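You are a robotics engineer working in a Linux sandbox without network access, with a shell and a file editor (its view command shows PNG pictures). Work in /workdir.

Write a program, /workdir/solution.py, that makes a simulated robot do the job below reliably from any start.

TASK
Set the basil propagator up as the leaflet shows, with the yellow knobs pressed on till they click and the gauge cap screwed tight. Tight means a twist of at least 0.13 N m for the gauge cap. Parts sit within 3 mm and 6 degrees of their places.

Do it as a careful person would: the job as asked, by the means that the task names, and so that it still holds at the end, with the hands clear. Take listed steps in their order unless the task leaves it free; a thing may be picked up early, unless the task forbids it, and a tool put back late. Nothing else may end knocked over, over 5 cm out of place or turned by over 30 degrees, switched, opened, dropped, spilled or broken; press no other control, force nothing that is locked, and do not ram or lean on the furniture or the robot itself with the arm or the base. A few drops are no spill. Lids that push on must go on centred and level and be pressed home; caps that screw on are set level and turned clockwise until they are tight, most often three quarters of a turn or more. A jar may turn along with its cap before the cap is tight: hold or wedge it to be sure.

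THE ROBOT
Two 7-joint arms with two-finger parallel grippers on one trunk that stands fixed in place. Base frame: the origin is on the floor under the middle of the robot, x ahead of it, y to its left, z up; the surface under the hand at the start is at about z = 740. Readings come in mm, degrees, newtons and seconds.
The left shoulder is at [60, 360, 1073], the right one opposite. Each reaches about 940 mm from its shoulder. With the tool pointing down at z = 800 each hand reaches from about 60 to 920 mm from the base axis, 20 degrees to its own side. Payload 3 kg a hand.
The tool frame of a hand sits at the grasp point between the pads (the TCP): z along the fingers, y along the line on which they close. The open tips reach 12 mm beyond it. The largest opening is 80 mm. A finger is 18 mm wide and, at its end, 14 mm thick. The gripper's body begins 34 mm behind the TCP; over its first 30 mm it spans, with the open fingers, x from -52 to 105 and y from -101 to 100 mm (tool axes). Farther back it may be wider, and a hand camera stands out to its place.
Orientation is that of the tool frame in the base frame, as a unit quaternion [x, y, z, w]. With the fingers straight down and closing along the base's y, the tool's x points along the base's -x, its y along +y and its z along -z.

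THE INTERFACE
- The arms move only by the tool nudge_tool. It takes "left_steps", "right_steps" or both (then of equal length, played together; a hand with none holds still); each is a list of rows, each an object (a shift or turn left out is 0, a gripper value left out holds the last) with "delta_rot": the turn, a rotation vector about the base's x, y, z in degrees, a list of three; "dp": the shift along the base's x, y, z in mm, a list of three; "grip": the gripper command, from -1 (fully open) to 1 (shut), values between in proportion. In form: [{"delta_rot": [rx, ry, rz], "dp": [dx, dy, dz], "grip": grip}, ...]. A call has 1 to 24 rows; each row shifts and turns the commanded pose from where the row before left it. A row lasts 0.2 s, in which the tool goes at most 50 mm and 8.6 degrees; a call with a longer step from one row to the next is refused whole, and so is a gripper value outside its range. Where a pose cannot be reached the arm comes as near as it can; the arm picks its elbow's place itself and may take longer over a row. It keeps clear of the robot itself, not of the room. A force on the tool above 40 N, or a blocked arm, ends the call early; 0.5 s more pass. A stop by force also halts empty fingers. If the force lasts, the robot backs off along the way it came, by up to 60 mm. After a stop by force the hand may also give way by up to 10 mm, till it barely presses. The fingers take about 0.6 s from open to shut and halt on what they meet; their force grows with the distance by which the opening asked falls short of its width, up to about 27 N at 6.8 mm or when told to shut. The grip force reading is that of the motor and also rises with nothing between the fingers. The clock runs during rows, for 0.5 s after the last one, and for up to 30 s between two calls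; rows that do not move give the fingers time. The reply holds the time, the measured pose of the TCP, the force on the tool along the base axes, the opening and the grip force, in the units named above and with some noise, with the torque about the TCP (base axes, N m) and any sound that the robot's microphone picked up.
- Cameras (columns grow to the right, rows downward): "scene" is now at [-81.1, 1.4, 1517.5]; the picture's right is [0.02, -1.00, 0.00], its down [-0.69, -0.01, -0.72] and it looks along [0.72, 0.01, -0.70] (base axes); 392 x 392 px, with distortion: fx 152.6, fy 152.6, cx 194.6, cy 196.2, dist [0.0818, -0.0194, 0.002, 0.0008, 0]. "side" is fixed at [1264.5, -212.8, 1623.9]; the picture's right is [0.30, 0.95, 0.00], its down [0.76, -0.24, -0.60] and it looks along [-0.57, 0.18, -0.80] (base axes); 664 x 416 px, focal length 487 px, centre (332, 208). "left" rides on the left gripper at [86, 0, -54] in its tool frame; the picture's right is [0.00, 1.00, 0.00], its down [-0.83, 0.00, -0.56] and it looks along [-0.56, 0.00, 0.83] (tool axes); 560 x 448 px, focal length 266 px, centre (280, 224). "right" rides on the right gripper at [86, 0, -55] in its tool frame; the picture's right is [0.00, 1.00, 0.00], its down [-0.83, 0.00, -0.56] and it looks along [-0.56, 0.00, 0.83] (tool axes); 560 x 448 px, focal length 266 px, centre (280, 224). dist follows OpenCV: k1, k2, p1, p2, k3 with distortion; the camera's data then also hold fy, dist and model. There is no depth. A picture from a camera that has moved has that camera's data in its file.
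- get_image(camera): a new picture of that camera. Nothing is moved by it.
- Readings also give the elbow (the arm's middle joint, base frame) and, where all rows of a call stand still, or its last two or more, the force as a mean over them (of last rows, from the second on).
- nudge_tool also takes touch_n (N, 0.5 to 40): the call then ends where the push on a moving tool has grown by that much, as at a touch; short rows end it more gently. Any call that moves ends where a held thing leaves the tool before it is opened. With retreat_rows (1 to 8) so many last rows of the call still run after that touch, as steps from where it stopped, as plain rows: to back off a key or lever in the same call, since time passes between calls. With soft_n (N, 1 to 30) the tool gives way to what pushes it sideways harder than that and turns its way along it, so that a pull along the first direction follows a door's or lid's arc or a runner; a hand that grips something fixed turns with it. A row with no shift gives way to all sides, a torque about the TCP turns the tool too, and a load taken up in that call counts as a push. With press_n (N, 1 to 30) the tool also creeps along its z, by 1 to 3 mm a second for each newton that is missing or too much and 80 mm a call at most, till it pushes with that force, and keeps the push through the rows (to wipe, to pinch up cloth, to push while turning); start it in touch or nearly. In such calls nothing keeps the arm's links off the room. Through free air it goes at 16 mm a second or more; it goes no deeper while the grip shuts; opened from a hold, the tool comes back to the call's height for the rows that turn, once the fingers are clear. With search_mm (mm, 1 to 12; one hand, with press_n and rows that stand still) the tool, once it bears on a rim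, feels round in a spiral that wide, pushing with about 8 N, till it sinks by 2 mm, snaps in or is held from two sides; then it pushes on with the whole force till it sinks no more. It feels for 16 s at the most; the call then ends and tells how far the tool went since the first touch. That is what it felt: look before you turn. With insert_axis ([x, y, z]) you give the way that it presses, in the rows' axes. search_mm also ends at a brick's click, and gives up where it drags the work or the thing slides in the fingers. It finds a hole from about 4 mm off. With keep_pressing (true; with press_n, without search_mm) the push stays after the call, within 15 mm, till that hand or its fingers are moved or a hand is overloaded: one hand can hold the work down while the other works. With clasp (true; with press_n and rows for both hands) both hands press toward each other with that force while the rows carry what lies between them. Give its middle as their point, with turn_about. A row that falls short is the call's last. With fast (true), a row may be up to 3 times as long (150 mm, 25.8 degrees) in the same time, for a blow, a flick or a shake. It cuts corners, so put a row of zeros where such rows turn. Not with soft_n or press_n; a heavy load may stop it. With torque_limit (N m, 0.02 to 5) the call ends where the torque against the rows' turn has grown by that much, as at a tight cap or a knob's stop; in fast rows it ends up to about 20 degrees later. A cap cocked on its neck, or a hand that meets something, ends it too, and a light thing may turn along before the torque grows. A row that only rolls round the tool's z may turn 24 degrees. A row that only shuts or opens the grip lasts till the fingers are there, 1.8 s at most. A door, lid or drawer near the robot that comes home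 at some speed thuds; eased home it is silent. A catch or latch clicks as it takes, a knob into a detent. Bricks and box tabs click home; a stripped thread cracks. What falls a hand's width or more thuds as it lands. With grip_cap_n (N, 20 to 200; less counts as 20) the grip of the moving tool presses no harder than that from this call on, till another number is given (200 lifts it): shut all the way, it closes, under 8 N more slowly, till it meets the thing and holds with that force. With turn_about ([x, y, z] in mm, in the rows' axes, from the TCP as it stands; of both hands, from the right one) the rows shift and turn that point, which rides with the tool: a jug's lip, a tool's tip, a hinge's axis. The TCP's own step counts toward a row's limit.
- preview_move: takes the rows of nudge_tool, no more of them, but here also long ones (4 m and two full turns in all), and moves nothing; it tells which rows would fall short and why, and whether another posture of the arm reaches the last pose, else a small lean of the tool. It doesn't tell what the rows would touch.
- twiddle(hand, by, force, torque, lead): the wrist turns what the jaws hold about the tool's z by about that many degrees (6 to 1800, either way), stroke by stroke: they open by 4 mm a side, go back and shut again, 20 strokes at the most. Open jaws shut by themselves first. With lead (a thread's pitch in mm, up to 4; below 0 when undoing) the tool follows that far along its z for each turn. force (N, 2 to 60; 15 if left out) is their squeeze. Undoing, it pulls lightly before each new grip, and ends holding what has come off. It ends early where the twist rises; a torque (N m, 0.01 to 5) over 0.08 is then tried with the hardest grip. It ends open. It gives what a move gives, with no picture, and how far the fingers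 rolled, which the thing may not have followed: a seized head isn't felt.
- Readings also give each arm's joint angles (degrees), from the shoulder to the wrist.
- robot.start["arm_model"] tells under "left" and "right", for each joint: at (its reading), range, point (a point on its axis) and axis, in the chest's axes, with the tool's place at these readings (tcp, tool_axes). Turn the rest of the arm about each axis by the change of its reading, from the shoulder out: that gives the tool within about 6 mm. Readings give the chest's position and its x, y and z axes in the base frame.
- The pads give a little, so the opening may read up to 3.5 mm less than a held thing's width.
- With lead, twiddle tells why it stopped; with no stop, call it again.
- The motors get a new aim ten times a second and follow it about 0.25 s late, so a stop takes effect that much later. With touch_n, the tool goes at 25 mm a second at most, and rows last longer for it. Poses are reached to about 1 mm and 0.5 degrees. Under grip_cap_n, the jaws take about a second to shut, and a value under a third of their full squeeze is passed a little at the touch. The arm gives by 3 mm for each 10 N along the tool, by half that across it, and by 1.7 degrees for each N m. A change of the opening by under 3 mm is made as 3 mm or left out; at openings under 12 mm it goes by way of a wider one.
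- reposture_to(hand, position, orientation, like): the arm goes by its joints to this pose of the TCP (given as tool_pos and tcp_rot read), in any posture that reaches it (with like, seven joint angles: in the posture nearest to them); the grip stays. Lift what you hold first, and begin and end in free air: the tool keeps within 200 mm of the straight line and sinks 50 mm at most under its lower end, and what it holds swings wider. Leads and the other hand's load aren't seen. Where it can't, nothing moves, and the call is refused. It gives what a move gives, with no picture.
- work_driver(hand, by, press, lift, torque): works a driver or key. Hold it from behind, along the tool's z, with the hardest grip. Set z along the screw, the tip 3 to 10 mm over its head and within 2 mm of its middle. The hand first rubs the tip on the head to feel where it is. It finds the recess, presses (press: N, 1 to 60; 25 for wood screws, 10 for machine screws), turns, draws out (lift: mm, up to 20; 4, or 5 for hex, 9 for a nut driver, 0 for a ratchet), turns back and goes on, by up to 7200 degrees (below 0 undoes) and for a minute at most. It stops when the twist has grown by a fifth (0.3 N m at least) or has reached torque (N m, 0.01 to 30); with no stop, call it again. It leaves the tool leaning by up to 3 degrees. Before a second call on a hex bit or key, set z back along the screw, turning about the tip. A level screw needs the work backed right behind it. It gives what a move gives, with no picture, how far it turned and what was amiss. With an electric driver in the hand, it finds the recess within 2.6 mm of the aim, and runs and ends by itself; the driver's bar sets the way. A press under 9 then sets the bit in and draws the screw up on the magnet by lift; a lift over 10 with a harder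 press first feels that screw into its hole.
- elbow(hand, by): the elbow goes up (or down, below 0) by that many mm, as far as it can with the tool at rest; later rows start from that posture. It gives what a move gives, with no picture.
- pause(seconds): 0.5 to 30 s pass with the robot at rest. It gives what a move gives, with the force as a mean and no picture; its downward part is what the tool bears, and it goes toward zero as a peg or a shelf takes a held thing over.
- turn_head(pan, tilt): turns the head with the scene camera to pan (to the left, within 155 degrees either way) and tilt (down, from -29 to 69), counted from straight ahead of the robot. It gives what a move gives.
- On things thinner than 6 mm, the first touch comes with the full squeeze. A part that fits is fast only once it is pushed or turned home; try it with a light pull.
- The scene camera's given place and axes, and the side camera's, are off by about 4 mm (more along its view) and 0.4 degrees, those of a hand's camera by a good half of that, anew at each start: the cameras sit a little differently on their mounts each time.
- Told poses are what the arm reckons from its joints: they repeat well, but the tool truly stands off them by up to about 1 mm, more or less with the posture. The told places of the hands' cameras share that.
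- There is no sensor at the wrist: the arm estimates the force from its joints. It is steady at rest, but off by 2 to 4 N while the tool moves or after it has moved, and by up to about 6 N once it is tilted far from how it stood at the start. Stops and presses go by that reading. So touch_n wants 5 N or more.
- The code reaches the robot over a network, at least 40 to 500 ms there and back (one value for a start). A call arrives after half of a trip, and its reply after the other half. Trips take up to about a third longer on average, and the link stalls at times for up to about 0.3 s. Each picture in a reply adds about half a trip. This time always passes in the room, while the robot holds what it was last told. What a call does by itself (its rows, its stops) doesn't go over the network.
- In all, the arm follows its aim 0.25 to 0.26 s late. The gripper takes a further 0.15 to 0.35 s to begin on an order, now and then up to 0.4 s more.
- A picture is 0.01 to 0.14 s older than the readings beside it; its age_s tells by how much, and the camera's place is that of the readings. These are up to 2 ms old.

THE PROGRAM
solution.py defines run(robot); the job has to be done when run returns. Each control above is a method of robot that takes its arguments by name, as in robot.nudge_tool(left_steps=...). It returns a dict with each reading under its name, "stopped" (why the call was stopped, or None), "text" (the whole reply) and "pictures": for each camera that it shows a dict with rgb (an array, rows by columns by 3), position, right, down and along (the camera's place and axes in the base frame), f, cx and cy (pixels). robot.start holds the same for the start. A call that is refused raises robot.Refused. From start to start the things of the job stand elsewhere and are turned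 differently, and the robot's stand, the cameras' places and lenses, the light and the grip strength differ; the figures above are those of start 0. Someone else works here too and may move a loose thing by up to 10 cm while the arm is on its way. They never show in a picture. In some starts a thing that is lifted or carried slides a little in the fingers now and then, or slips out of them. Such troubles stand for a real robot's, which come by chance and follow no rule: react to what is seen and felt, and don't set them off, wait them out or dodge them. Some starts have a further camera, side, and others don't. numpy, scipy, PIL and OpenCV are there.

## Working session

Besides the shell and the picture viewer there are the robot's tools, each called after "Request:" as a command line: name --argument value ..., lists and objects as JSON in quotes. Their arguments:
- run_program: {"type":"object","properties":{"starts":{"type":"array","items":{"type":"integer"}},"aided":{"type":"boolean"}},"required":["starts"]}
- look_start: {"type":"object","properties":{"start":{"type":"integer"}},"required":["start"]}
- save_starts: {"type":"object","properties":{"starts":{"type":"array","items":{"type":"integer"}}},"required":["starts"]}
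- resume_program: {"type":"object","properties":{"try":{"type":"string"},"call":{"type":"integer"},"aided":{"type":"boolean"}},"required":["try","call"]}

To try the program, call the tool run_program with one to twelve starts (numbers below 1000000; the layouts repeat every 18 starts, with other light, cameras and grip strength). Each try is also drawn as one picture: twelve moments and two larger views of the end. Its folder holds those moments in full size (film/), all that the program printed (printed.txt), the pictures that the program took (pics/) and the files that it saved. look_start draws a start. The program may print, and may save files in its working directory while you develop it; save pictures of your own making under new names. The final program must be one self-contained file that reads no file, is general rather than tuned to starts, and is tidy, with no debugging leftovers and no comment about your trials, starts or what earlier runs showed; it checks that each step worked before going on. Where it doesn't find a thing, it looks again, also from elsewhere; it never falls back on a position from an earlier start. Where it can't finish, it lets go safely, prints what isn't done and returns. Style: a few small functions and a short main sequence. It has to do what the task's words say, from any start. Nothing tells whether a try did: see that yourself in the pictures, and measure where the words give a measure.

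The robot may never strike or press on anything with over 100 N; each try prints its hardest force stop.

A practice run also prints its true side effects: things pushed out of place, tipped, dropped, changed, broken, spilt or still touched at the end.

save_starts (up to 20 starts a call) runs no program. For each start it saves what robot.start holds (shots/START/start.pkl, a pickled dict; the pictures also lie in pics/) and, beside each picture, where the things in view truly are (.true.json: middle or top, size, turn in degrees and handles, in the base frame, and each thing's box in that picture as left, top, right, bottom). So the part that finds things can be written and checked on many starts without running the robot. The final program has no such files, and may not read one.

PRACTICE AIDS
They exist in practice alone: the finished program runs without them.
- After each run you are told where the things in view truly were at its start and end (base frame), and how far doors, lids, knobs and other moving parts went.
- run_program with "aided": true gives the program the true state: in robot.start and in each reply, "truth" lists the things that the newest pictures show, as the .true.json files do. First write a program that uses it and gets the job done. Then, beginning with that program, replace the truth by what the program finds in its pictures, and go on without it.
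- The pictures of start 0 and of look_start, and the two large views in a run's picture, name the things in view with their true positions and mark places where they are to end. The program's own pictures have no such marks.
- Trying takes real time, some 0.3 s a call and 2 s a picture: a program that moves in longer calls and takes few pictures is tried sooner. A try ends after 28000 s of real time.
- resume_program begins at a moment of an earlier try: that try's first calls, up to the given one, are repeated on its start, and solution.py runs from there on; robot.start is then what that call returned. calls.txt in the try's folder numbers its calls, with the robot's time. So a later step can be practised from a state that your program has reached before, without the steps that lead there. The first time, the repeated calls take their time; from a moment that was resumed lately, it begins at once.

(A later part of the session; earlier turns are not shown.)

```bash
cd /workdir; cat src/d_hand.py
```

```text
# ---------------------------------------------------------------- the hands

FINGERS_DOWN = np.diag([-1.0, 1.0, -1.0])
CAMERA = np.array([86.0, 0.0, -54.0])
TRAVEL = 910.0      # height of the TCP at which the empty hand clears everything
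SWIVEL = 47.0       # height on a seedling about which it swivels in a light pinch
SLIP = 'left the tool'
TABLE_AREA = (520, 950, -560, 500)
LEAFLET = 925.0     # from here on the table is left to the leaflet, which leans back


def tool_axes(yaw, lean):
    """The fingers point down, leant by `lean` toward the heading `yaw`; the camera trails."""
    return turn(z=yaw) @ turn(y=-lean) @ FINGERS_DOWN


def short_rows(row):
    """A row cut into as many as the robot's limits ask for."""
    count = int(max(np.linalg.norm(row.get('dp', 0)) / 49, np.linalg.norm(row.get('delta_rot', 0)) / 8.5)) + 1
    return [{key: value if key == 'grip' else np.divide(value, count).tolist() for key, value in row.items()}] * count


class Hand:
    """One arm with its gripper and camera."""

    def __init__(self, robot, side):
        self.robot, self.side, self.reading = robot, side, robot.start
        self.sign = 1 if side == 'left' else -1
        self.shoulder = np.add(robot.start['chest position'], robot.start['arm_model'][side]['point'][0])
        self.mount, self.load, self.sounds = np.zeros(6), None, ''
        self.yaw, self.lean = self.bearing()

    def read(self, name):
        return self.reading[f'{self.side}_{name}']

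    @property
    def tcp(self):
        return np.array(self.read('tool_pos'))

    @property
    def axes(self):
        return Rotation.from_quat(self.read('tcp_rot')).as_matrix()

    @property
    def opening(self):
        return self.read('gripper_width')

    def heading(self, point):
        return direction(point[:2] - self.shoulder[:2])

    def bearing(self, axes=None):
        """The heading of the tool, counted within the wrist's range, and its lean."""
        axes = self.axes if axes is None else axes
        return self.unwound(direction(axes[:, 1]) - 90, self.tcp), np.degrees(np.arcsin(-axes[2, 0]))

    def unwound(self, yaw, point):
        centre = self.heading(point) - 50 * self.sign
        return centre + wrap(yaw - centre)

    def spare_reach(self, point, axes):
        """By how much the arm could stretch further at this pose of the tool."""
        arm = point - 207 * axes[:, 2] - self.shoulder
        along = arm @ axes[:, 2]
        return 712 - np.hypot(along, np.sqrt(arm @ arm - along ** 2) - 88)

    def within_reach(self, point, axes, margin=-4):
        return point + turn(z=self.heading(point))[:, 0] * min(0.0, self.spare_reach(point, axes) - margin)

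    def yaws(self, point, step=10):
        """Headings of the tool that the wrist allows at a point."""
        return self.heading(point) + self.sign * np.arange(-190, 91, step)

    def note(self, reading):
        """Keep a reading and its sounds; returns why the arm stopped, if it did."""
        self.reading = reading
        self.sounds += ' '.join(line for line in reading['text'].splitlines() if 'heard' in line)
        if self.load and (self.opening < 2 or SLIP in (reading['stopped'] or '')):
            self.check_load()
        return reading['stopped']

    def run(self, rows, **options):
        rows = [short for row in rows for short in short_rows(row)]
        for first in range(0, len(rows), 24):
            stopped = self.note(self.robot.nudge_tool(**{f'{self.side}_steps': rows[first:first + 24]}, **options))
            if stopped:
                return stopped
        return None

    def rows(self, path):
        """The rows that lead through a list of (TCP, axes)."""
        path = [(self.tcp, self.axes)] + path
        return [{'dp': (b - a).tolist(), 'delta_rot': Rotation.from_matrix(s @ r.T).as_rotvec(degrees=True).tolist()}
                for (a, r), (b, s) in zip(path, path[1:])]

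    def path(self, start, end, shares):
        """Poses between two (x, y, z, yaw, lean); the way bends inward where the arm is too short."""
        ways = [start + share * (end - start) for share in shares]
        return [(self.within_reach(way[:3], tool_axes(*way[3:])), tool_axes(*way[3:])) for way in ways]

    def stages(self, end):
        """The way to (x, y, z, yaw, lean). A tool that leans far turns only while upright, or the wrist winds up."""
        if max(abs(self.lean), abs(end[4])) < 29:
            return [end]
        return [np.r_[self.tcp[:2], end[2], self.yaw, 0], np.r_[end[:4], 0], end]

    def reaches(self, point, yaw, lean):
        """Whether the joints allow a pose, coming from above."""
        ways = [np.r_[self.tcp[:2], TRAVEL, self.bearing()]] + self.stages(np.r_[point[:2], TRAVEL, yaw, lean])
        path = [pose for way in zip(ways, ways[1:]) for pose in self.path(*way, np.linspace(0, 1, 7))]
        rows = self.rows(path + [(point, tool_axes(yaw, lean))])
        text = self.robot.preview_move(**{f'{self.side}_steps': rows})['text']
        log('preview', point, yaw, lean, text[:200])
        return 'every row is in reach' in text

    def move(self, goal, yaw=None, lean=None, step=40.0, **options):
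        """Go straight to a pose, easing in and out."""
        start = np.r_[self.tcp, self.bearing()]
        end = np.r_[goal, self.yaw if yaw is None else yaw, self.lean if lean is None else lean]
        count = int(1.6 * max(np.linalg.norm((end - start)[:3]) / step, np.linalg.norm((end - start)[3:]) / 7.5)) + 1
        self.yaw, self.lean = end[3:]
        path = self.path(start, end, (1 - np.cos(np.pi * np.arange(1, count + 1) / count)) / 2)
        stopped = self.run(self.rows(path), **options)
        return self.move(goal, step=step, **options) if stopped and SLIP in stopped else stopped

    def go(self, goal, yaw=None, lean=None, step=40.0):
        """Move through free air."""
        stopped = self.move(goal, yaw, lean, step)
        if not stopped and np.linalg.norm(self.tcp - goal) > 3:
            stopped = self.move(goal, step=step)
        require(not stopped, f'the {self.side} hand was stopped: {stopped}')

    def travel(self, goal, yaw, lean, height=TRAVEL):
        """Go up to a height, across and down."""
        if self.tcp[2] < height - 5:
            self.go(np.r_[self.tcp[:2], height])
        for way in self.stages(np.r_[goal[:2], max(height, goal[2]), yaw, lean]):
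            self.go(way[:3], *way[3:])
        if goal[2] < height - 1:
            self.go(goal)

    def settle(self, goal, within=0.55):
        """Correct the play of the joints."""
        self.go(goal, step=10)
        for _ in range(4):
            if apart(self.tcp, goal) > within:
                self.run([{'dp': (0.7 * (goal - self.tcp)).tolist()}])
        require(apart(self.tcp, goal) < 4, f'the {self.side} arm falls short')

    def lower(self, goal, step=4.0):
        """Go down to a point or a touch; returns the height left. A leaning tool feels less finely."""
        self.move(goal, step=step, touch_n=max(6, 3 + abs(self.lean) / 8))
        return self.tcp[2] - goal[2]

    def press(self, force, rows, **options):
        """Push straight down while the rows are played."""
        return self.run(rows, press_n=force, insert_axis=[0, 0, -1], **options)

    def heard(self, *sounds):
        return any(sound in self.sounds for sound in sounds)

    def open_to(self, width):
        self.run([{'grip': float(np.clip(1 - width / 40, -1, 1))}])

    def hold(self, part, pose):
        """Note how a part lies in the fingers."""
        self.load = part, (pose[:3] - self.tcp) @ self.axes, self.axes.T @ axes_of(pose)

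    @property
    def held(self):
        part, offset, axes = self.load
        return Thing(part, pose_of(self.tcp + self.axes @ offset, self.axes @ axes))

    def tool_for(self, pose):
        """The TCP, heading and lean that bring the held part to a pose."""
        yaw, lean = self.bearing(axes_of(pose) @ self.load[2].T)
        return pose[:3] - tool_axes(yaw, lean) @ self.load[1], yaw, lean

    def check_load(self):
        """Look whether the part is still in the fingers and how far it has slid; returns the view."""
        thing, self.load = self.held, None
        require(self.opening > 2, f'the {thing.part.name} is not in the fingers')
        view, shape = self.look(), squashed(thing.part, self.opening)
        slack = [0.5, 0.5, 2, 0, 2, 2] if shape.round else FREE
        fits = [fit([view], shape, thing.pose - pose_at(0, 0, slide), slack) for slide in (-5, 0, 4, 8, 12)]
        pose, match = max(fits, key=lambda f: f[1] - 0.015 * abs(f[0][2] - thing.pose[2]))
        log('in hand', (pose[:3] - thing.pose[:3]) @ self.axes, (pose - thing.pose)[4:], round(match, 2))
        slid = match > 0.35 and (np.linalg.norm(pose[:3] - thing.pose[:3]) > 2.5 or not shape.round)
        self.hold(thing.part, pose if slid else thing.pose)
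        require(match > 0.35, f'the {thing.part.name} is not seen in the fingers')
        return view

    def look(self):
        self.note(self.robot.pause(seconds=0.6))
        picture = self.robot.get_image(camera=self.side)['pictures'][self.side]
        return View(picture, self.tcp, self.axes, self.opening, self.mount)

    def look_from(self, camera, yaw=0.0, lean=0.0):
        self.travel(np.asarray(camera) - tool_axes(yaw, lean) @ CAMERA, yaw, lean)
        return self.look()

    def retire(self):
        self.travel(np.array([470.0, 420.0 * self.sign, 980.0]), 0.0, 0.0)


# ---------------------------------------------------------------- room for the hand

def hand_boxes(opening):
    """Boxes (lower and upper corner) that enclose the hand, in the tool frame."""
    half = opening / 2
    return np.array([
        [(-9.5, -half - 15, -10), (9.5, half + 15, 12)], [(-11, -half - 21, -18), (11, half + 21, -10)],
        [(-11, -half - 26, -35), (11, half + 26, -18)], [(-22, -103, -60), (22, 103, -34)],
        [(-28, -103, -120), (28, 103, -60)], [(-45, -45, -150), (45, 45, -95)],
        [(-60, -60, -270), (60, 60, -150)], [(-53, -18, -90), (-20, 18, -46)], [(72, -15, -88), (107, 15, -51)], [(20, -9, -102), (90, 9, -70)]])


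@cache
def hull_points(part):
    """Points on the columns that enclose a part."""
    return np.vstack([ring(r, z, x, y)[::2 if r > 2 else 8] for x, y, radius, top in part.columns
                      for r, z in [(radius / 3, top)] + [(radius, z) for z in np.linspace(0, top, int(top / 6) + 2)]])


def obstacle_points(things, near, within=170):
    points = np.vstack([np.zeros((0, 3))] + [placed(hull_points(thing.part), thing.pose) for thing in things])
    return points[np.linalg.norm(points[:, :2] - near[:2], axis=1) < within]


def gap_to(points, tcp, axes, opening):
    """The least gap between the hand and the points."""
    boxes, local = hand_boxes(opening), ((points - tcp) @ axes)[:, None]
    return np.linalg.norm(np.maximum(np.maximum(boxes[:, 0] - local, local - boxes[:, 1]), 0), axis=2).min(initial=50.0)


def clearance(tcp, axes, opening, points, floor):
    """The least gap between the hand and the points, the leaflet or, for all but the fingers, the floor."""
    body = hand_boxes(opening)[3:]
    walls = [(UP, floor), (np.array([-0.96, 0, 0.28]), 0.28 * TABLE - 0.96 * LEAFLET)]
    return min(gap_to(points, tcp, axes, opening),
               *(tcp @ normal + (body * (normal @ axes)).min(1).sum(1).min() - level for normal, level in walls))


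def wrist_fits(hand, tcp, axes, points):
    """Whether the wrist of a leaning hand stays bent, and clear of the points and the floor."""
    outward = turn(z=hand.heading(tcp))[:, 0]
    hinge = np.cross(axes[:, 2], UP - outward)
    hinge /= np.linalg.norm(hinge)
    centre = tcp - 207 * axes[:, 2] + 88 * np.cross(hinge, axes[:, 2])
    nearest = centre + np.clip((points - centre) @ hinge, -95, 95)[:, None] * hinge
    gap = np.linalg.norm(points - nearest, axis=1).min(initial=centre[2] - 95 * abs(hinge[2]) - TRAY)
    return gap > 65 and np.degrees(np.arcsin(axes[:, 2] @ outward)) < (apart(tcp, hand.shoulder) - 260) / 13


def grasp_point(part, pose, axes):
    """Where the TCP goes, so that the pads reach along the part to its grasp height and stay off the floor."""
    top, across = axes_of(pose)[:, 2], axes[:, 1]
    depth = 5 * np.hypot(top[0], top[1]) * axes[:, 2]
    pads = np.array([(x, 0, z) for x in (-9, 9) for z in (-10, 12)]) @ axes.T
    point = pose[:3] + (hold_on(part, pose)[0] - ((pads - depth) @ top).min()) * top - depth
    point += across * ((middle(part, pose) - point) @ across)
    return point + max(0, lowest(part, pose) + 2.5 - point[2] - pads[:, 2].min()) * UP


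def grasps(hand, part, pose, lean, things):
    """The headings with which the leaning hand reaches a part at `pose`, as (merit, gap, yaw).

    Low rims only make a grip shallow, which will do unless a thin part lies on its side. A knob that does so
    can also be taken by its ends or askew."""
    things = [t for t in things if not (t.part is POT and apart(t.pose, pose) < 5 or t.part is TANK and pose[2] > RIM - 40 and upright(pose))]
    rims = [t for t in things if t.part is TRAY_RIM or t.part is POT and t.pose[2] > TRAY + 16 and pose[2] > RIM and not upright(pose)]
    hard, soft = (obstacle_points(group, pose, 130 + 4 * abs(lean)) for group in ([t for t in things if t not in rims], rims))
    floor = DECK_TOP if lowest(part, pose) > TRAY + 16 else TRAY + 8
    opening, yaws = hold_on(part, pose)[1] + 9, hand.yaws(pose)
    ways = [(yaw, 0) for yaw in yaws]
    if not upright(pose) and tilt_of(pose) < 170:
        turns = product((0, 90, 180, 270), (0, -30, 30)) if part is KNOB else [(0, 0), (180, 0)]
        ways = [(hand.unwound(direction(axes_of(pose)[:, 2]) + by + skew, pose), skew) for by, skew in turns]
    options = [(-99.0, -99.0, 0.0)]
    for yaw, skew in ways:
        axes = tool_axes(yaw, lean)
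        tcp = grasp_point(part, pose, axes)
        if hand.spare_reach(tcp, axes) > 0 and yaws.min() <= yaw <= yaws.max():
            gap, thin = clearance(tcp, axes, opening, hard, floor), opening < 30 and 45 < tilt_of(pose) < 135
            room = min(gap, gap_to(soft, tcp, axes, opening) + 4 * (not thin or abs(axes_of(pose)[:, 2] @ axes[:, 1]) > 0.7))
            options.append((min(room, 7) + 0.15 * min(room, 14) - abs(yaw - hand.heading(pose)) / 60 - abs(skew) / 5, gap, yaw))
    return options


@dataclass(order=True)
class Plan:
    """A way to get at a part. One with a stroke, which lists points of the TCP, shoves it instead of taking it."""
    merit: float = -99.0
    gap: float = -99.0
    lean: float = 0.0
    pick_yaw: float = 0.0
    place_yaw: float = 0.0
    stroke: list = field(default=None, compare=False)

    @property
    def axes(self):
        return tool_axes(self.pick_yaw, self.lean)


def plan_transfer(hand, part, source, target, things):
    """The most upright way to take a standing part from `source` to `target` with room for the hand."""
    plans = []
    for lean in (0, 6, -6, 12, -12, 18, -18, 23, 28):
        pick, place = (max(grasps(hand, part, pose, lean, things)) for pose in (source, target))
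        merit = min(pick[0], place[0]) + 0.3 * (pick[0] + place[0]) - abs(lean) / 6
        plans.append(Plan(merit, min(pick[1], place[1]), lean, pick[2], place[2]))
    return max(plans)


def swivel(pose):
    """The lift, and then the shift toward its foot, with which a light pinch stands up a lying seedling."""
    lift = lowest(SEEDLING, pose) + SWIVEL - 1.5 - placed((0, 0, SWIVEL), pose)[2]
    return lift * UP, -33 * turn(z=direction(axes_of(pose)[:, 2]))[:, 0]


def awkwardness(part, pose, axes, lean):
    """How far the hand would fall short of turning a fallen part upright; None where it cannot grip it this way."""
    top = axes_of(pose)[:, 2] @ axes
    if top[2] > 0.05 and tilt_of(pose) < 120:
        return None
    if abs(top[1]) > 0.7:
        return 3 + abs(lean) / 10
    righted = direction((-top[2], -top[0]))     # the lean at which the part would be upright
    short = max(-64 - righted, righted - 30, 0)
    return short / 10 + 2 * (short > tipping_angle(part) / 2)


def rescues(hand, part, pose, things):
    """The ways to take a fallen part, the better the nearer to upright the hand can then bring it."""
    points = obstacle_points(things, pose, 400)
    for lean in range(-50, 31, 5):
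        for merit, gap, yaw in grasps(hand, part, pose, lean, things):
            axes = tool_axes(yaw, lean)
            tcp, penalty = grasp_point(part, pose, axes), awkwardness(part, pose, axes, lean)
            if part is SEEDLING and gap > 1:
                end, penalty = tcp + sum(swivel(pose)), abs(lean) / 10
                gap = min(gap, gap_to(points, end, axes, part.width + 9), hand.spare_reach(end, axes))
            if gap > 1 and penalty is not None and wrist_fits(hand, tcp, axes, points):
                yield Plan(merit - penalty, gap, lean, yaw)


def plan_rescue(hand, part, pose, things):
    plans = sorted(rescues(hand, part, pose, things), reverse=True)[:12]
    return next((p for p in plans if hand.reaches(grasp_point(part, pose, p.axes), p.pick_yaw, p.lean)), Plan())


def shoves(hand, thing, way, things, home):
    """The strokes with which the shut fingers push a part along a way, the better the nearer it gets to `home`."""
    centre, across = middle(thing.part, thing.pose), np.cross(UP, way)
    body, points = placed(hull_points(thing.part), thing.pose), obstacle_points(things, centre, 400)
    ahead = (points - centre)[np.abs((points - centre) @ across) < ((body - centre) @ across).max() - 4] @ way
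    length = min(100, ahead[ahead > 0].min(initial=200) - ((body - centre) @ way).max() - 10)
    if length < 20 or centre[0] + length * way[0] < TABLE_AREA[0] + 50:
        return
    after = max(rescues(hand, thing.part, thing.pose + pose_at(*length * way), things), default=Plan(-9))
    merit = after.merit - apart(centre + length * way, home) / 40
    for yaw, lean in product(hand.unwound(direction(way) + np.arange(0, 360, 30), centre), (-30, -15, 0, 15, 30)):
        axes = tool_axes(yaw, lean)
        point = np.r_[centre[:2], max(TRAY + 10.5, centre[2] - 8) + 9 * abs(axes[2, 0])] - 12 * axes[:, 2]
        back = next((back for back in range(20, 90, 3) if gap_to(body, point - back * way, axes, 0) > 5), None)
        stroke = point + np.outer(np.linspace(0, length + 6, 3) - (back or 0), way)
        if back and all(hand.spare_reach(tcp, axes) > 0 and wrist_fits(hand, tcp, axes, points) for tcp in stroke):
            gap = min(clearance(tcp, axes, 0, points[points[:, 2] > TRAY + 9], TRAY + 8) for tcp in stroke)
            if gap > 2:
                yield Plan(merit + min(gap, 8) / 2 - 3 * abs(way @ axes[:, 1]) - abs(lean) / 30, gap, lean, yaw, stroke=stroke)


def puttings(hand, spot, things):
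    """The ways to set the held part down at a spot, as (merit, TCP, yaw, lean).

    It is stood up if the hand can turn it far enough, else laid so that it can be stood up next time."""
    part, offset, turned = hand.load
    points, steady = obstacle_points(things, spot, 400), tipping_angle(part) / 2
    for lean in (lean for lean in hand.lean + np.arange(-120, 121, 3) if -66 < lean < 35):
        tilt = tilt_of(pose_of(spot[:3], tool_axes(0, lean) @ turned))
        if tilt > steady and abs(tilt - part.rests[1]) > (30 if part is KNOB else 20):
            continue
        for yaw in hand.yaws(spot, 20):
            axes = tool_axes(yaw, lean)
            pose = resting(part, axes @ turned, spot)
            tcp = pose[:3] - axes @ offset
            if hand.spare_reach(tcp, axes) < 10 or not wrist_fits(hand, tcp, axes, points):
                continue
            gap = clearance(tcp, axes, hand.opening + 11, points, TRAY + 8)
            if gap > 1.5:
                merit = 30 - 10 * tilt / steady - abs(yaw - hand.yaw) / 100
                if tilt > steady:
                    foot = hand.unwound(direction(-axes_of(pose)[:, 2]), spot)
                    again = tool_axes(foot, 25)
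                    gap = min(gap, clearance(grasp_point(part, pose, again), again, part.width + 9, points, TRAY + 8))
                    merit = -abs(tilt - part.rests[1]) / 5 - abs(abs(foot - hand.heading(spot)) - 60) / 30 - abs(lean) / 50
                yield merit + min(gap, 7) + 0.15 * min(gap, 20), tcp, yaw, lean
```

```bash
cd /workdir; sed -n 1,260p src/e_job.py
```

```text
# ---------------------------------------------------------------- keeping track of the parts

LOOKOUTS = {'left': [(480, 230, 1040), (660, 300, 980)], 'right': [(480, -250, 1040), (560, -380, 1000)]}
STOCK_AREA = {'left': (540, 960, 80, 480), 'right': (520, 940, -600, -100)}
ROUND_THE_DECK = [(-130, 130), (-160, 0), (40, 60), (-130, -130)]
STOCK = {'left': (KNOB, FLOAT, CAP), 'right': (POT, SEEDLING, DOME)}
SEATS = {KNOB: [(*s, 5) for s in STUDS], FLOAT: [(0, 0, -56)], CAP: [(0, 0, 22)], POT: [(*h, -28) for h in POT_HOLES],
         SEEDLING: [(*h, -23) for h in POT_HOLES], DOME: [(*h, 6) for h in POT_HOLES]}
ENTRY = {KNOB: 11, FLOAT: 85, CAP: 19, POT: 33, SEEDLING: 40, DOME: 43}     # height over the seat where it may first touch


class Job:
    """The hands, the loose things, the deck on its tank and the parts fitted to it."""

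    def __init__(self, robot):
        self.left, self.right = Hand(robot, 'left'), Hand(robot, 'right')
        self.loose, self.fixed, self.fitted = [], [], []
        self.trays, self.deck = {}, None

    def seat(self, offset):
        return pose_at(*placed(offset, self.deck))

    def on_deck(self):
        return [Thing(part, self.seat(offset)) for part, offset in self.fitted]

    def missing(self, part):
        return [offset for offset in SEATS[part] if (part, offset) not in self.fitted]

    def wanting(self, part):
        return len(self.missing(part)) - sum(thing.part is part for thing in self.loose)

    def floor(self, point):
        return DECK_TOP if all(np.abs((point[:3] - self.deck[:3]) @ axes_of(self.deck))[:2] < (115, 80)) else TRAY

    def base(self):
        return [] if self.deck is None else [Thing(TANK, self.deck - pose_at(0, 0, 60)), Thing(DECK, self.deck)]

    def rims(self):
        return [Thing(TRAY_RIM, pose) for pose in self.trays.values()]

    def obstacles(self, *but):
        return [t for t in self.loose + self.fixed + self.rims() + self.base() + self.on_deck() if t not in but]


def survey(hand):
    return [hand.look_from(point, 0, 10) for point in LOOKOUTS[hand.side]]


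def take_stock(job, hand, views):
    """Find the parts on this hand's side that are still to be fitted."""
    parts, views = STOCK[hand.side], [view.without(job.on_deck()) for view in views]
    job.loose = [t for t in job.loose if t.part not in parts]
    found = [(match, Thing(part, pose)) for part in parts if job.missing(part)
             for pose, match in detect(views, part, TRAY, STOCK_AREA[hand.side], len(job.missing(part)))]
    for match, thing in sorted(found, key=lambda f: -f[0]):
        if job.wanting(thing.part) and match > 0.35 and all(apart(t.pose, thing.pose) > 17 for t in job.loose):
            thing.pose = fit(views, thing.part, thing.pose, [3, 3, 2, 0, 0, 0], 3)[0]
            job.loose.append(thing)
    if hand.side not in job.trays:
        spots = [t.pose[:2] for t in job.loose if t.part in parts]
        require(spots, f'no parts are to be seen on the {hand.side}')
        job.trays[hand.side] = fit(views, TRAY_RIM, pose_at(*np.mean(spots, axis=0), TRAY), [20, 20, 0, 5, 0, 0], 20)[0]
    job.trays[hand.side] = fit(views, TRAY_RIM, job.trays[hand.side], [10, 10, 0, 3, 0, 0], 12)[0]


def around(point, reach):
    return point[0] - reach, point[0] + reach, point[1] - reach, point[1] + reach


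def examine(job, hand, part, spot):
    """Look at a spot from several sides; a part that is there, whichever way up, is noted. Returns whether it is."""
    floor, views = job.floor(spot), []
    for yaw in hand.heading(spot) + hand.sign * np.array([20, 90, -50, -120]):
        axes = tool_axes(yaw, 10)
        point = hand.within_reach(np.r_[spot[:2], max(TRAVEL, floor + 130)] - 30 * turn(z=yaw)[:, 0], axes, 10)
        if clearance(point, axes, hand.opening, np.zeros((0, 3)), floor) > 10:
            hand.travel(point, yaw, 10.0)
            views.append(hand.look().without(job.loose + job.on_deck() + job.base() * (floor == TRAY)))
    pose, match = locate(views, part, around(spot, 60), floor)
    if match > 0.5:
        job.loose.append(Thing(part, pose_at(*pose[:3]) if upright(pose) else pose))
    return match > 0.5


def search(job, hand, part):
    """Look all over the table for a part that has fallen or been moved; returns whether one was found."""
    for point in LOOKOUTS[hand.side] + [job.deck[:3] + (x, y * hand.sign, 230) for x, y in ROUND_THE_DECK]:
        view = hand.look_from(point, 0, 10).without(job.loose + job.on_deck())
        for floor, area, hidden in (TRAY, TABLE_AREA, job.base()), (DECK_TOP, around(job.deck, 115), []):
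            pose, match = locate([view.without(hidden)], part, area, floor)
            if match > 0.55 and examine(job, hand, part, middle(part, pose)):
                return True
    return False


def recount(job, hand, misplaced):
    """Strike off the parts that are no longer where they were, then search for all that are wanting."""
    views = survey(hand)
    for thing in [t for t in job.loose if t.part in STOCK[hand.side]]:
        pose, match = fit(views, thing.part, thing.pose, SHIFT, 3)
        if match < 0.35 or apart(pose, thing.pose) > 3:
            job.loose.remove(thing)
    job.loose += misplaced
    for part in STOCK[hand.side]:
        while job.wanting(part) > 0 and search(job, hand, part):
            pass


def circle_over(hand, pose, height, yaws):
    views = []
    for yaw in yaws:
        hand.travel(pose[:3] + height * UP, hand.sign * yaw, 0.0, height=max(TRAVEL, pose[2] + height))
        views.append(hand.look())
    return views


def calibrate(hand, deck, things=()):
    """Find how the hand's camera sits on its mount, from three sides of the deck; returns the deck's pose."""
    views = [view.without(things) for view in circle_over(hand, deck, 125, (60, -10, -80))]
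    for reach in (10, 3):
        deck, _ = fit(views, DECK, deck, [8, 8, 0, 3, 0, 0], reach, mount_slack=np.array([3, 3, 3, 0.3, 0.3, 0.3]))
    if not all(shows(view, DECK, deck) for view in views):
        hand.mount[:] = 0
        raise Trouble('the deck is not where it was seen')
    return deck


def follow_deck(job, views):
    """Bring the deck's pose up to date, since the tank slides easily."""
    pose, match = fit([view.without(job.on_deck()) for view in views], DECK, job.deck, FLAT, 10)
    require(match > 0.4, 'the propagator is not where it was seen')
    job.deck = pose


# ---------------------------------------------------------------- moving a part

def sight(hand, thing, yaw, lean):
    """Locate a part exactly, from two sides; ends right above it and returns the height of its top."""
    part, gone = thing.part, f'the {thing.part.name} is not where it was seen'
    side = min((yaw - 90, yaw + 90), key=lambda y: abs(y - hand.heading(thing.pose) + 50 * hand.sign))
    top = placed(hull_points(part), thing.pose)[:, 2].max()
    hand.travel(hand.within_reach(np.r_[middle(part, thing.pose)[:2], max(TRAVEL, top + 45)], FINGERS_DOWN, 10), side, 0.0)
    views = [hand.look()]
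    pose, match = fit(views, part, thing.pose, SHIFT)
    require(match > 0.3, gone)
    hand.travel(np.r_[grasp_point(part, pose, tool_axes(yaw, lean))[:2], top + 45], yaw, lean)
    views.append(hand.look())
    thing.pose, _ = fit(views, part, pose, [3, 3, 3, 0, 0, 0])
    require(shows(views[1], part, thing.pose), gone)
    return top


def grip(hand, part, pose, width=0.0):
    """Close the fingers on a part; they must hold it and nothing else."""
    hand.open_to(width)
    log('held', hand.opening, hand.read('grip_force'))
    require(2 < hand.opening < hold_on(part, pose)[1] + 0.8, f'the fingers did not close on the {part.name}')
    across = hand.axes[:, 1]
    hand.hold(part, pose + pose_at(*across * ((hand.tcp - middle(part, pose)) @ across)))


def comes_along(hand, part, pose):
    """Try the hold with a small lift. A part that lies is only raised by its top."""
    if upright(pose):
        hand.go(hand.tcp + 10 * UP)
        hand.check_load()
        return hand.held.pose[2] > pose[2] + 5
    hand.load = None
    hand.go(hand.tcp + swivel(pose)[0], step=5)
    return fit([hand.look()], part, pose, [5, 5, 0.5, 0, 2, 2])[1] < 0.45


def pinch(hand, part, pose):
    """Close on a soft part by about a millimetre, beyond which the jaws press hard."""
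    point = hand.tcp
    for dent, squeeze in product((0, 0.7, 1.4, 2.1), (0.9, 1.0, 0.8, 1.1)):
        grip(hand, part, pose, part.width - dent - squeeze)
        hand.run([{}] * 5)
        log('pinch', dent, squeeze, hand.opening)
        if 0.7 < part.width - dent - hand.opening < 1.8 and comes_along(hand, part, pose):
            return
        hand.load = None
        hand.open_to(part.width + 9)
        hand.go(point)
    raise Trouble(f'the {part.name} does not stay in the fingers')


def pick(job, hand, thing, plan):
    """Take a part, next to the tray's rim by its top alone; returns whether the grip is a full one."""
    part, yaw, lean, width = thing.part, plan.pick_yaw, plan.lean, hold_on(thing.part, thing.pose)[1]
    job.loose.remove(thing)
    hand.open_to(width + 9)
    top, axes = sight(hand, thing, yaw, lean), tool_axes(yaw, lean)
    point, rim = grasp_point(part, thing.pose, axes), obstacle_points(job.rims(), thing.pose)
    cramped = thing.pose[2] > TRAY - 2 and min(gap_to(rim, point, axes, width + w) for w in (0, 9)) < 2
    tips = point[2] + 12 * axes[2, 2] - 9 * abs(axes[2, 0])
    hand.settle(np.r_[point[:2], top + 20])
    short = hand.lower(point + cramped * max(0, TRAY + 9 - tips) * UP, 8 if upright(thing.pose) else 5)
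    require(short < 9, f'the fingers do not get round the {part.name}')
    if short > 2:
        hand.run([{'dp': [0, 0, 0.7]}])
    log('cramped', cramped, 'short', hand.tcp[2] - point[2])
    full, pose = hand.tcp[2] - point[2] < 3.5, np.r_[thing.pose[:3], yaw, thing.pose[4:]]
    if part is SEEDLING:
        pinch(hand, part, pose)
    else:
        grip(hand, part, pose, width - 6 if width > 35 else 0)
    return full


def carry(job, hand, point, yaw, lean):
    """Take the held part over everything on the way till the TCP is at a point."""
    width = 115 + 3 * max(abs(lean), abs(hand.lean))
    top = max(obstacle_points(job.obstacles(), spot, width)[:, 2].max(initial=TRAY) for spot in np.linspace(hand.tcp, point, 12))
    hand.travel(point, yaw, lean, height=max(point[2], top + 25 + np.linalg.norm(hand.load[1])))


def let_go(hand):
    """Open the fingers a little and lift them clear."""
    hand.load = None
    hand.open_to(hand.opening + 11)
    hand.go(np.r_[hand.tcp[:2], max(TRAVEL, hand.tcp[2] + 30)], step=20)


def set_deck(hand, goal):
    """Carry the held deck to a pose, level it, lower it and let go."""
    goal = min(goal, goal + pose_at(0, 0, 0, 180), key=lambda pose: abs(hand.tool_for(pose)[1] - hand.heading(pose) + 20))
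    point, yaw, lean = hand.tool_for(goal)
    hand.travel(point + 38 * UP, yaw, lean, height=max(880, hand.tcp[2] + 60))
    hand.check_load()
    point, yaw, lean = hand.tool_for(goal)
    hand.go(point + 25 * UP, yaw, lean)
    hand.settle(point + 19 * UP)
    log('deck short', hand.lower(point - 2 * UP) - 2)
    let_go(hand)


def blocks(poses, points, margin):
    """Whether points are in the way of the hand at any of the poses (TCP, axes, opening)."""
    return any(gap_to(points, *pose) < margin for pose in poses)


def put_down(job, hand, keep_free=()):
    """Set the held part down where its tray has most room and it blocks none of some poses; see how it comes to rest."""
    part, tray, things, options = hand.held.part, job.trays[hand.side], job.obstacles(), []
    if part is DECK:
        return set_deck(hand, pose_at(*placed((-58, 0, 0), tray), tray[3] + 90))
    for spot in placed(list(product((-112, -60, 0, 55, 110), (-80, -27, 27, 80), [0])), tray):
        near = obstacle_points([t for t in things if t.part is not TRAY_RIM], spot)
        room = np.linalg.norm(near[:, :2] - spot[:2], axis=1).min(initial=130)
        if room > 38 and not blocks(keep_free, hull_points(part) + spot, 15):
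            bonus = room / 20 - apart(spot, hand.shoulder) / 80
            options += [(merit + bonus, *way, spot) for merit, *way in puttings(hand, spot, things)]
    options.sort(key=lambda option: -option[0])
    best = next((option for option in options[:30] if hand.reaches(*option[1:4])), None)
    require(best, f'there is no room to put the {part.name} down')
    merit, point, yaw, lean, spot = best
    log('PUT', round(merit, 1), point, yaw, lean, spot)
    carry(job, hand, point + 25 * UP, yaw, lean)
    log('held at', hand.held.pose, tilt_of(hand.held.pose), 'short', hand.lower(point - 0.5 * UP))
```

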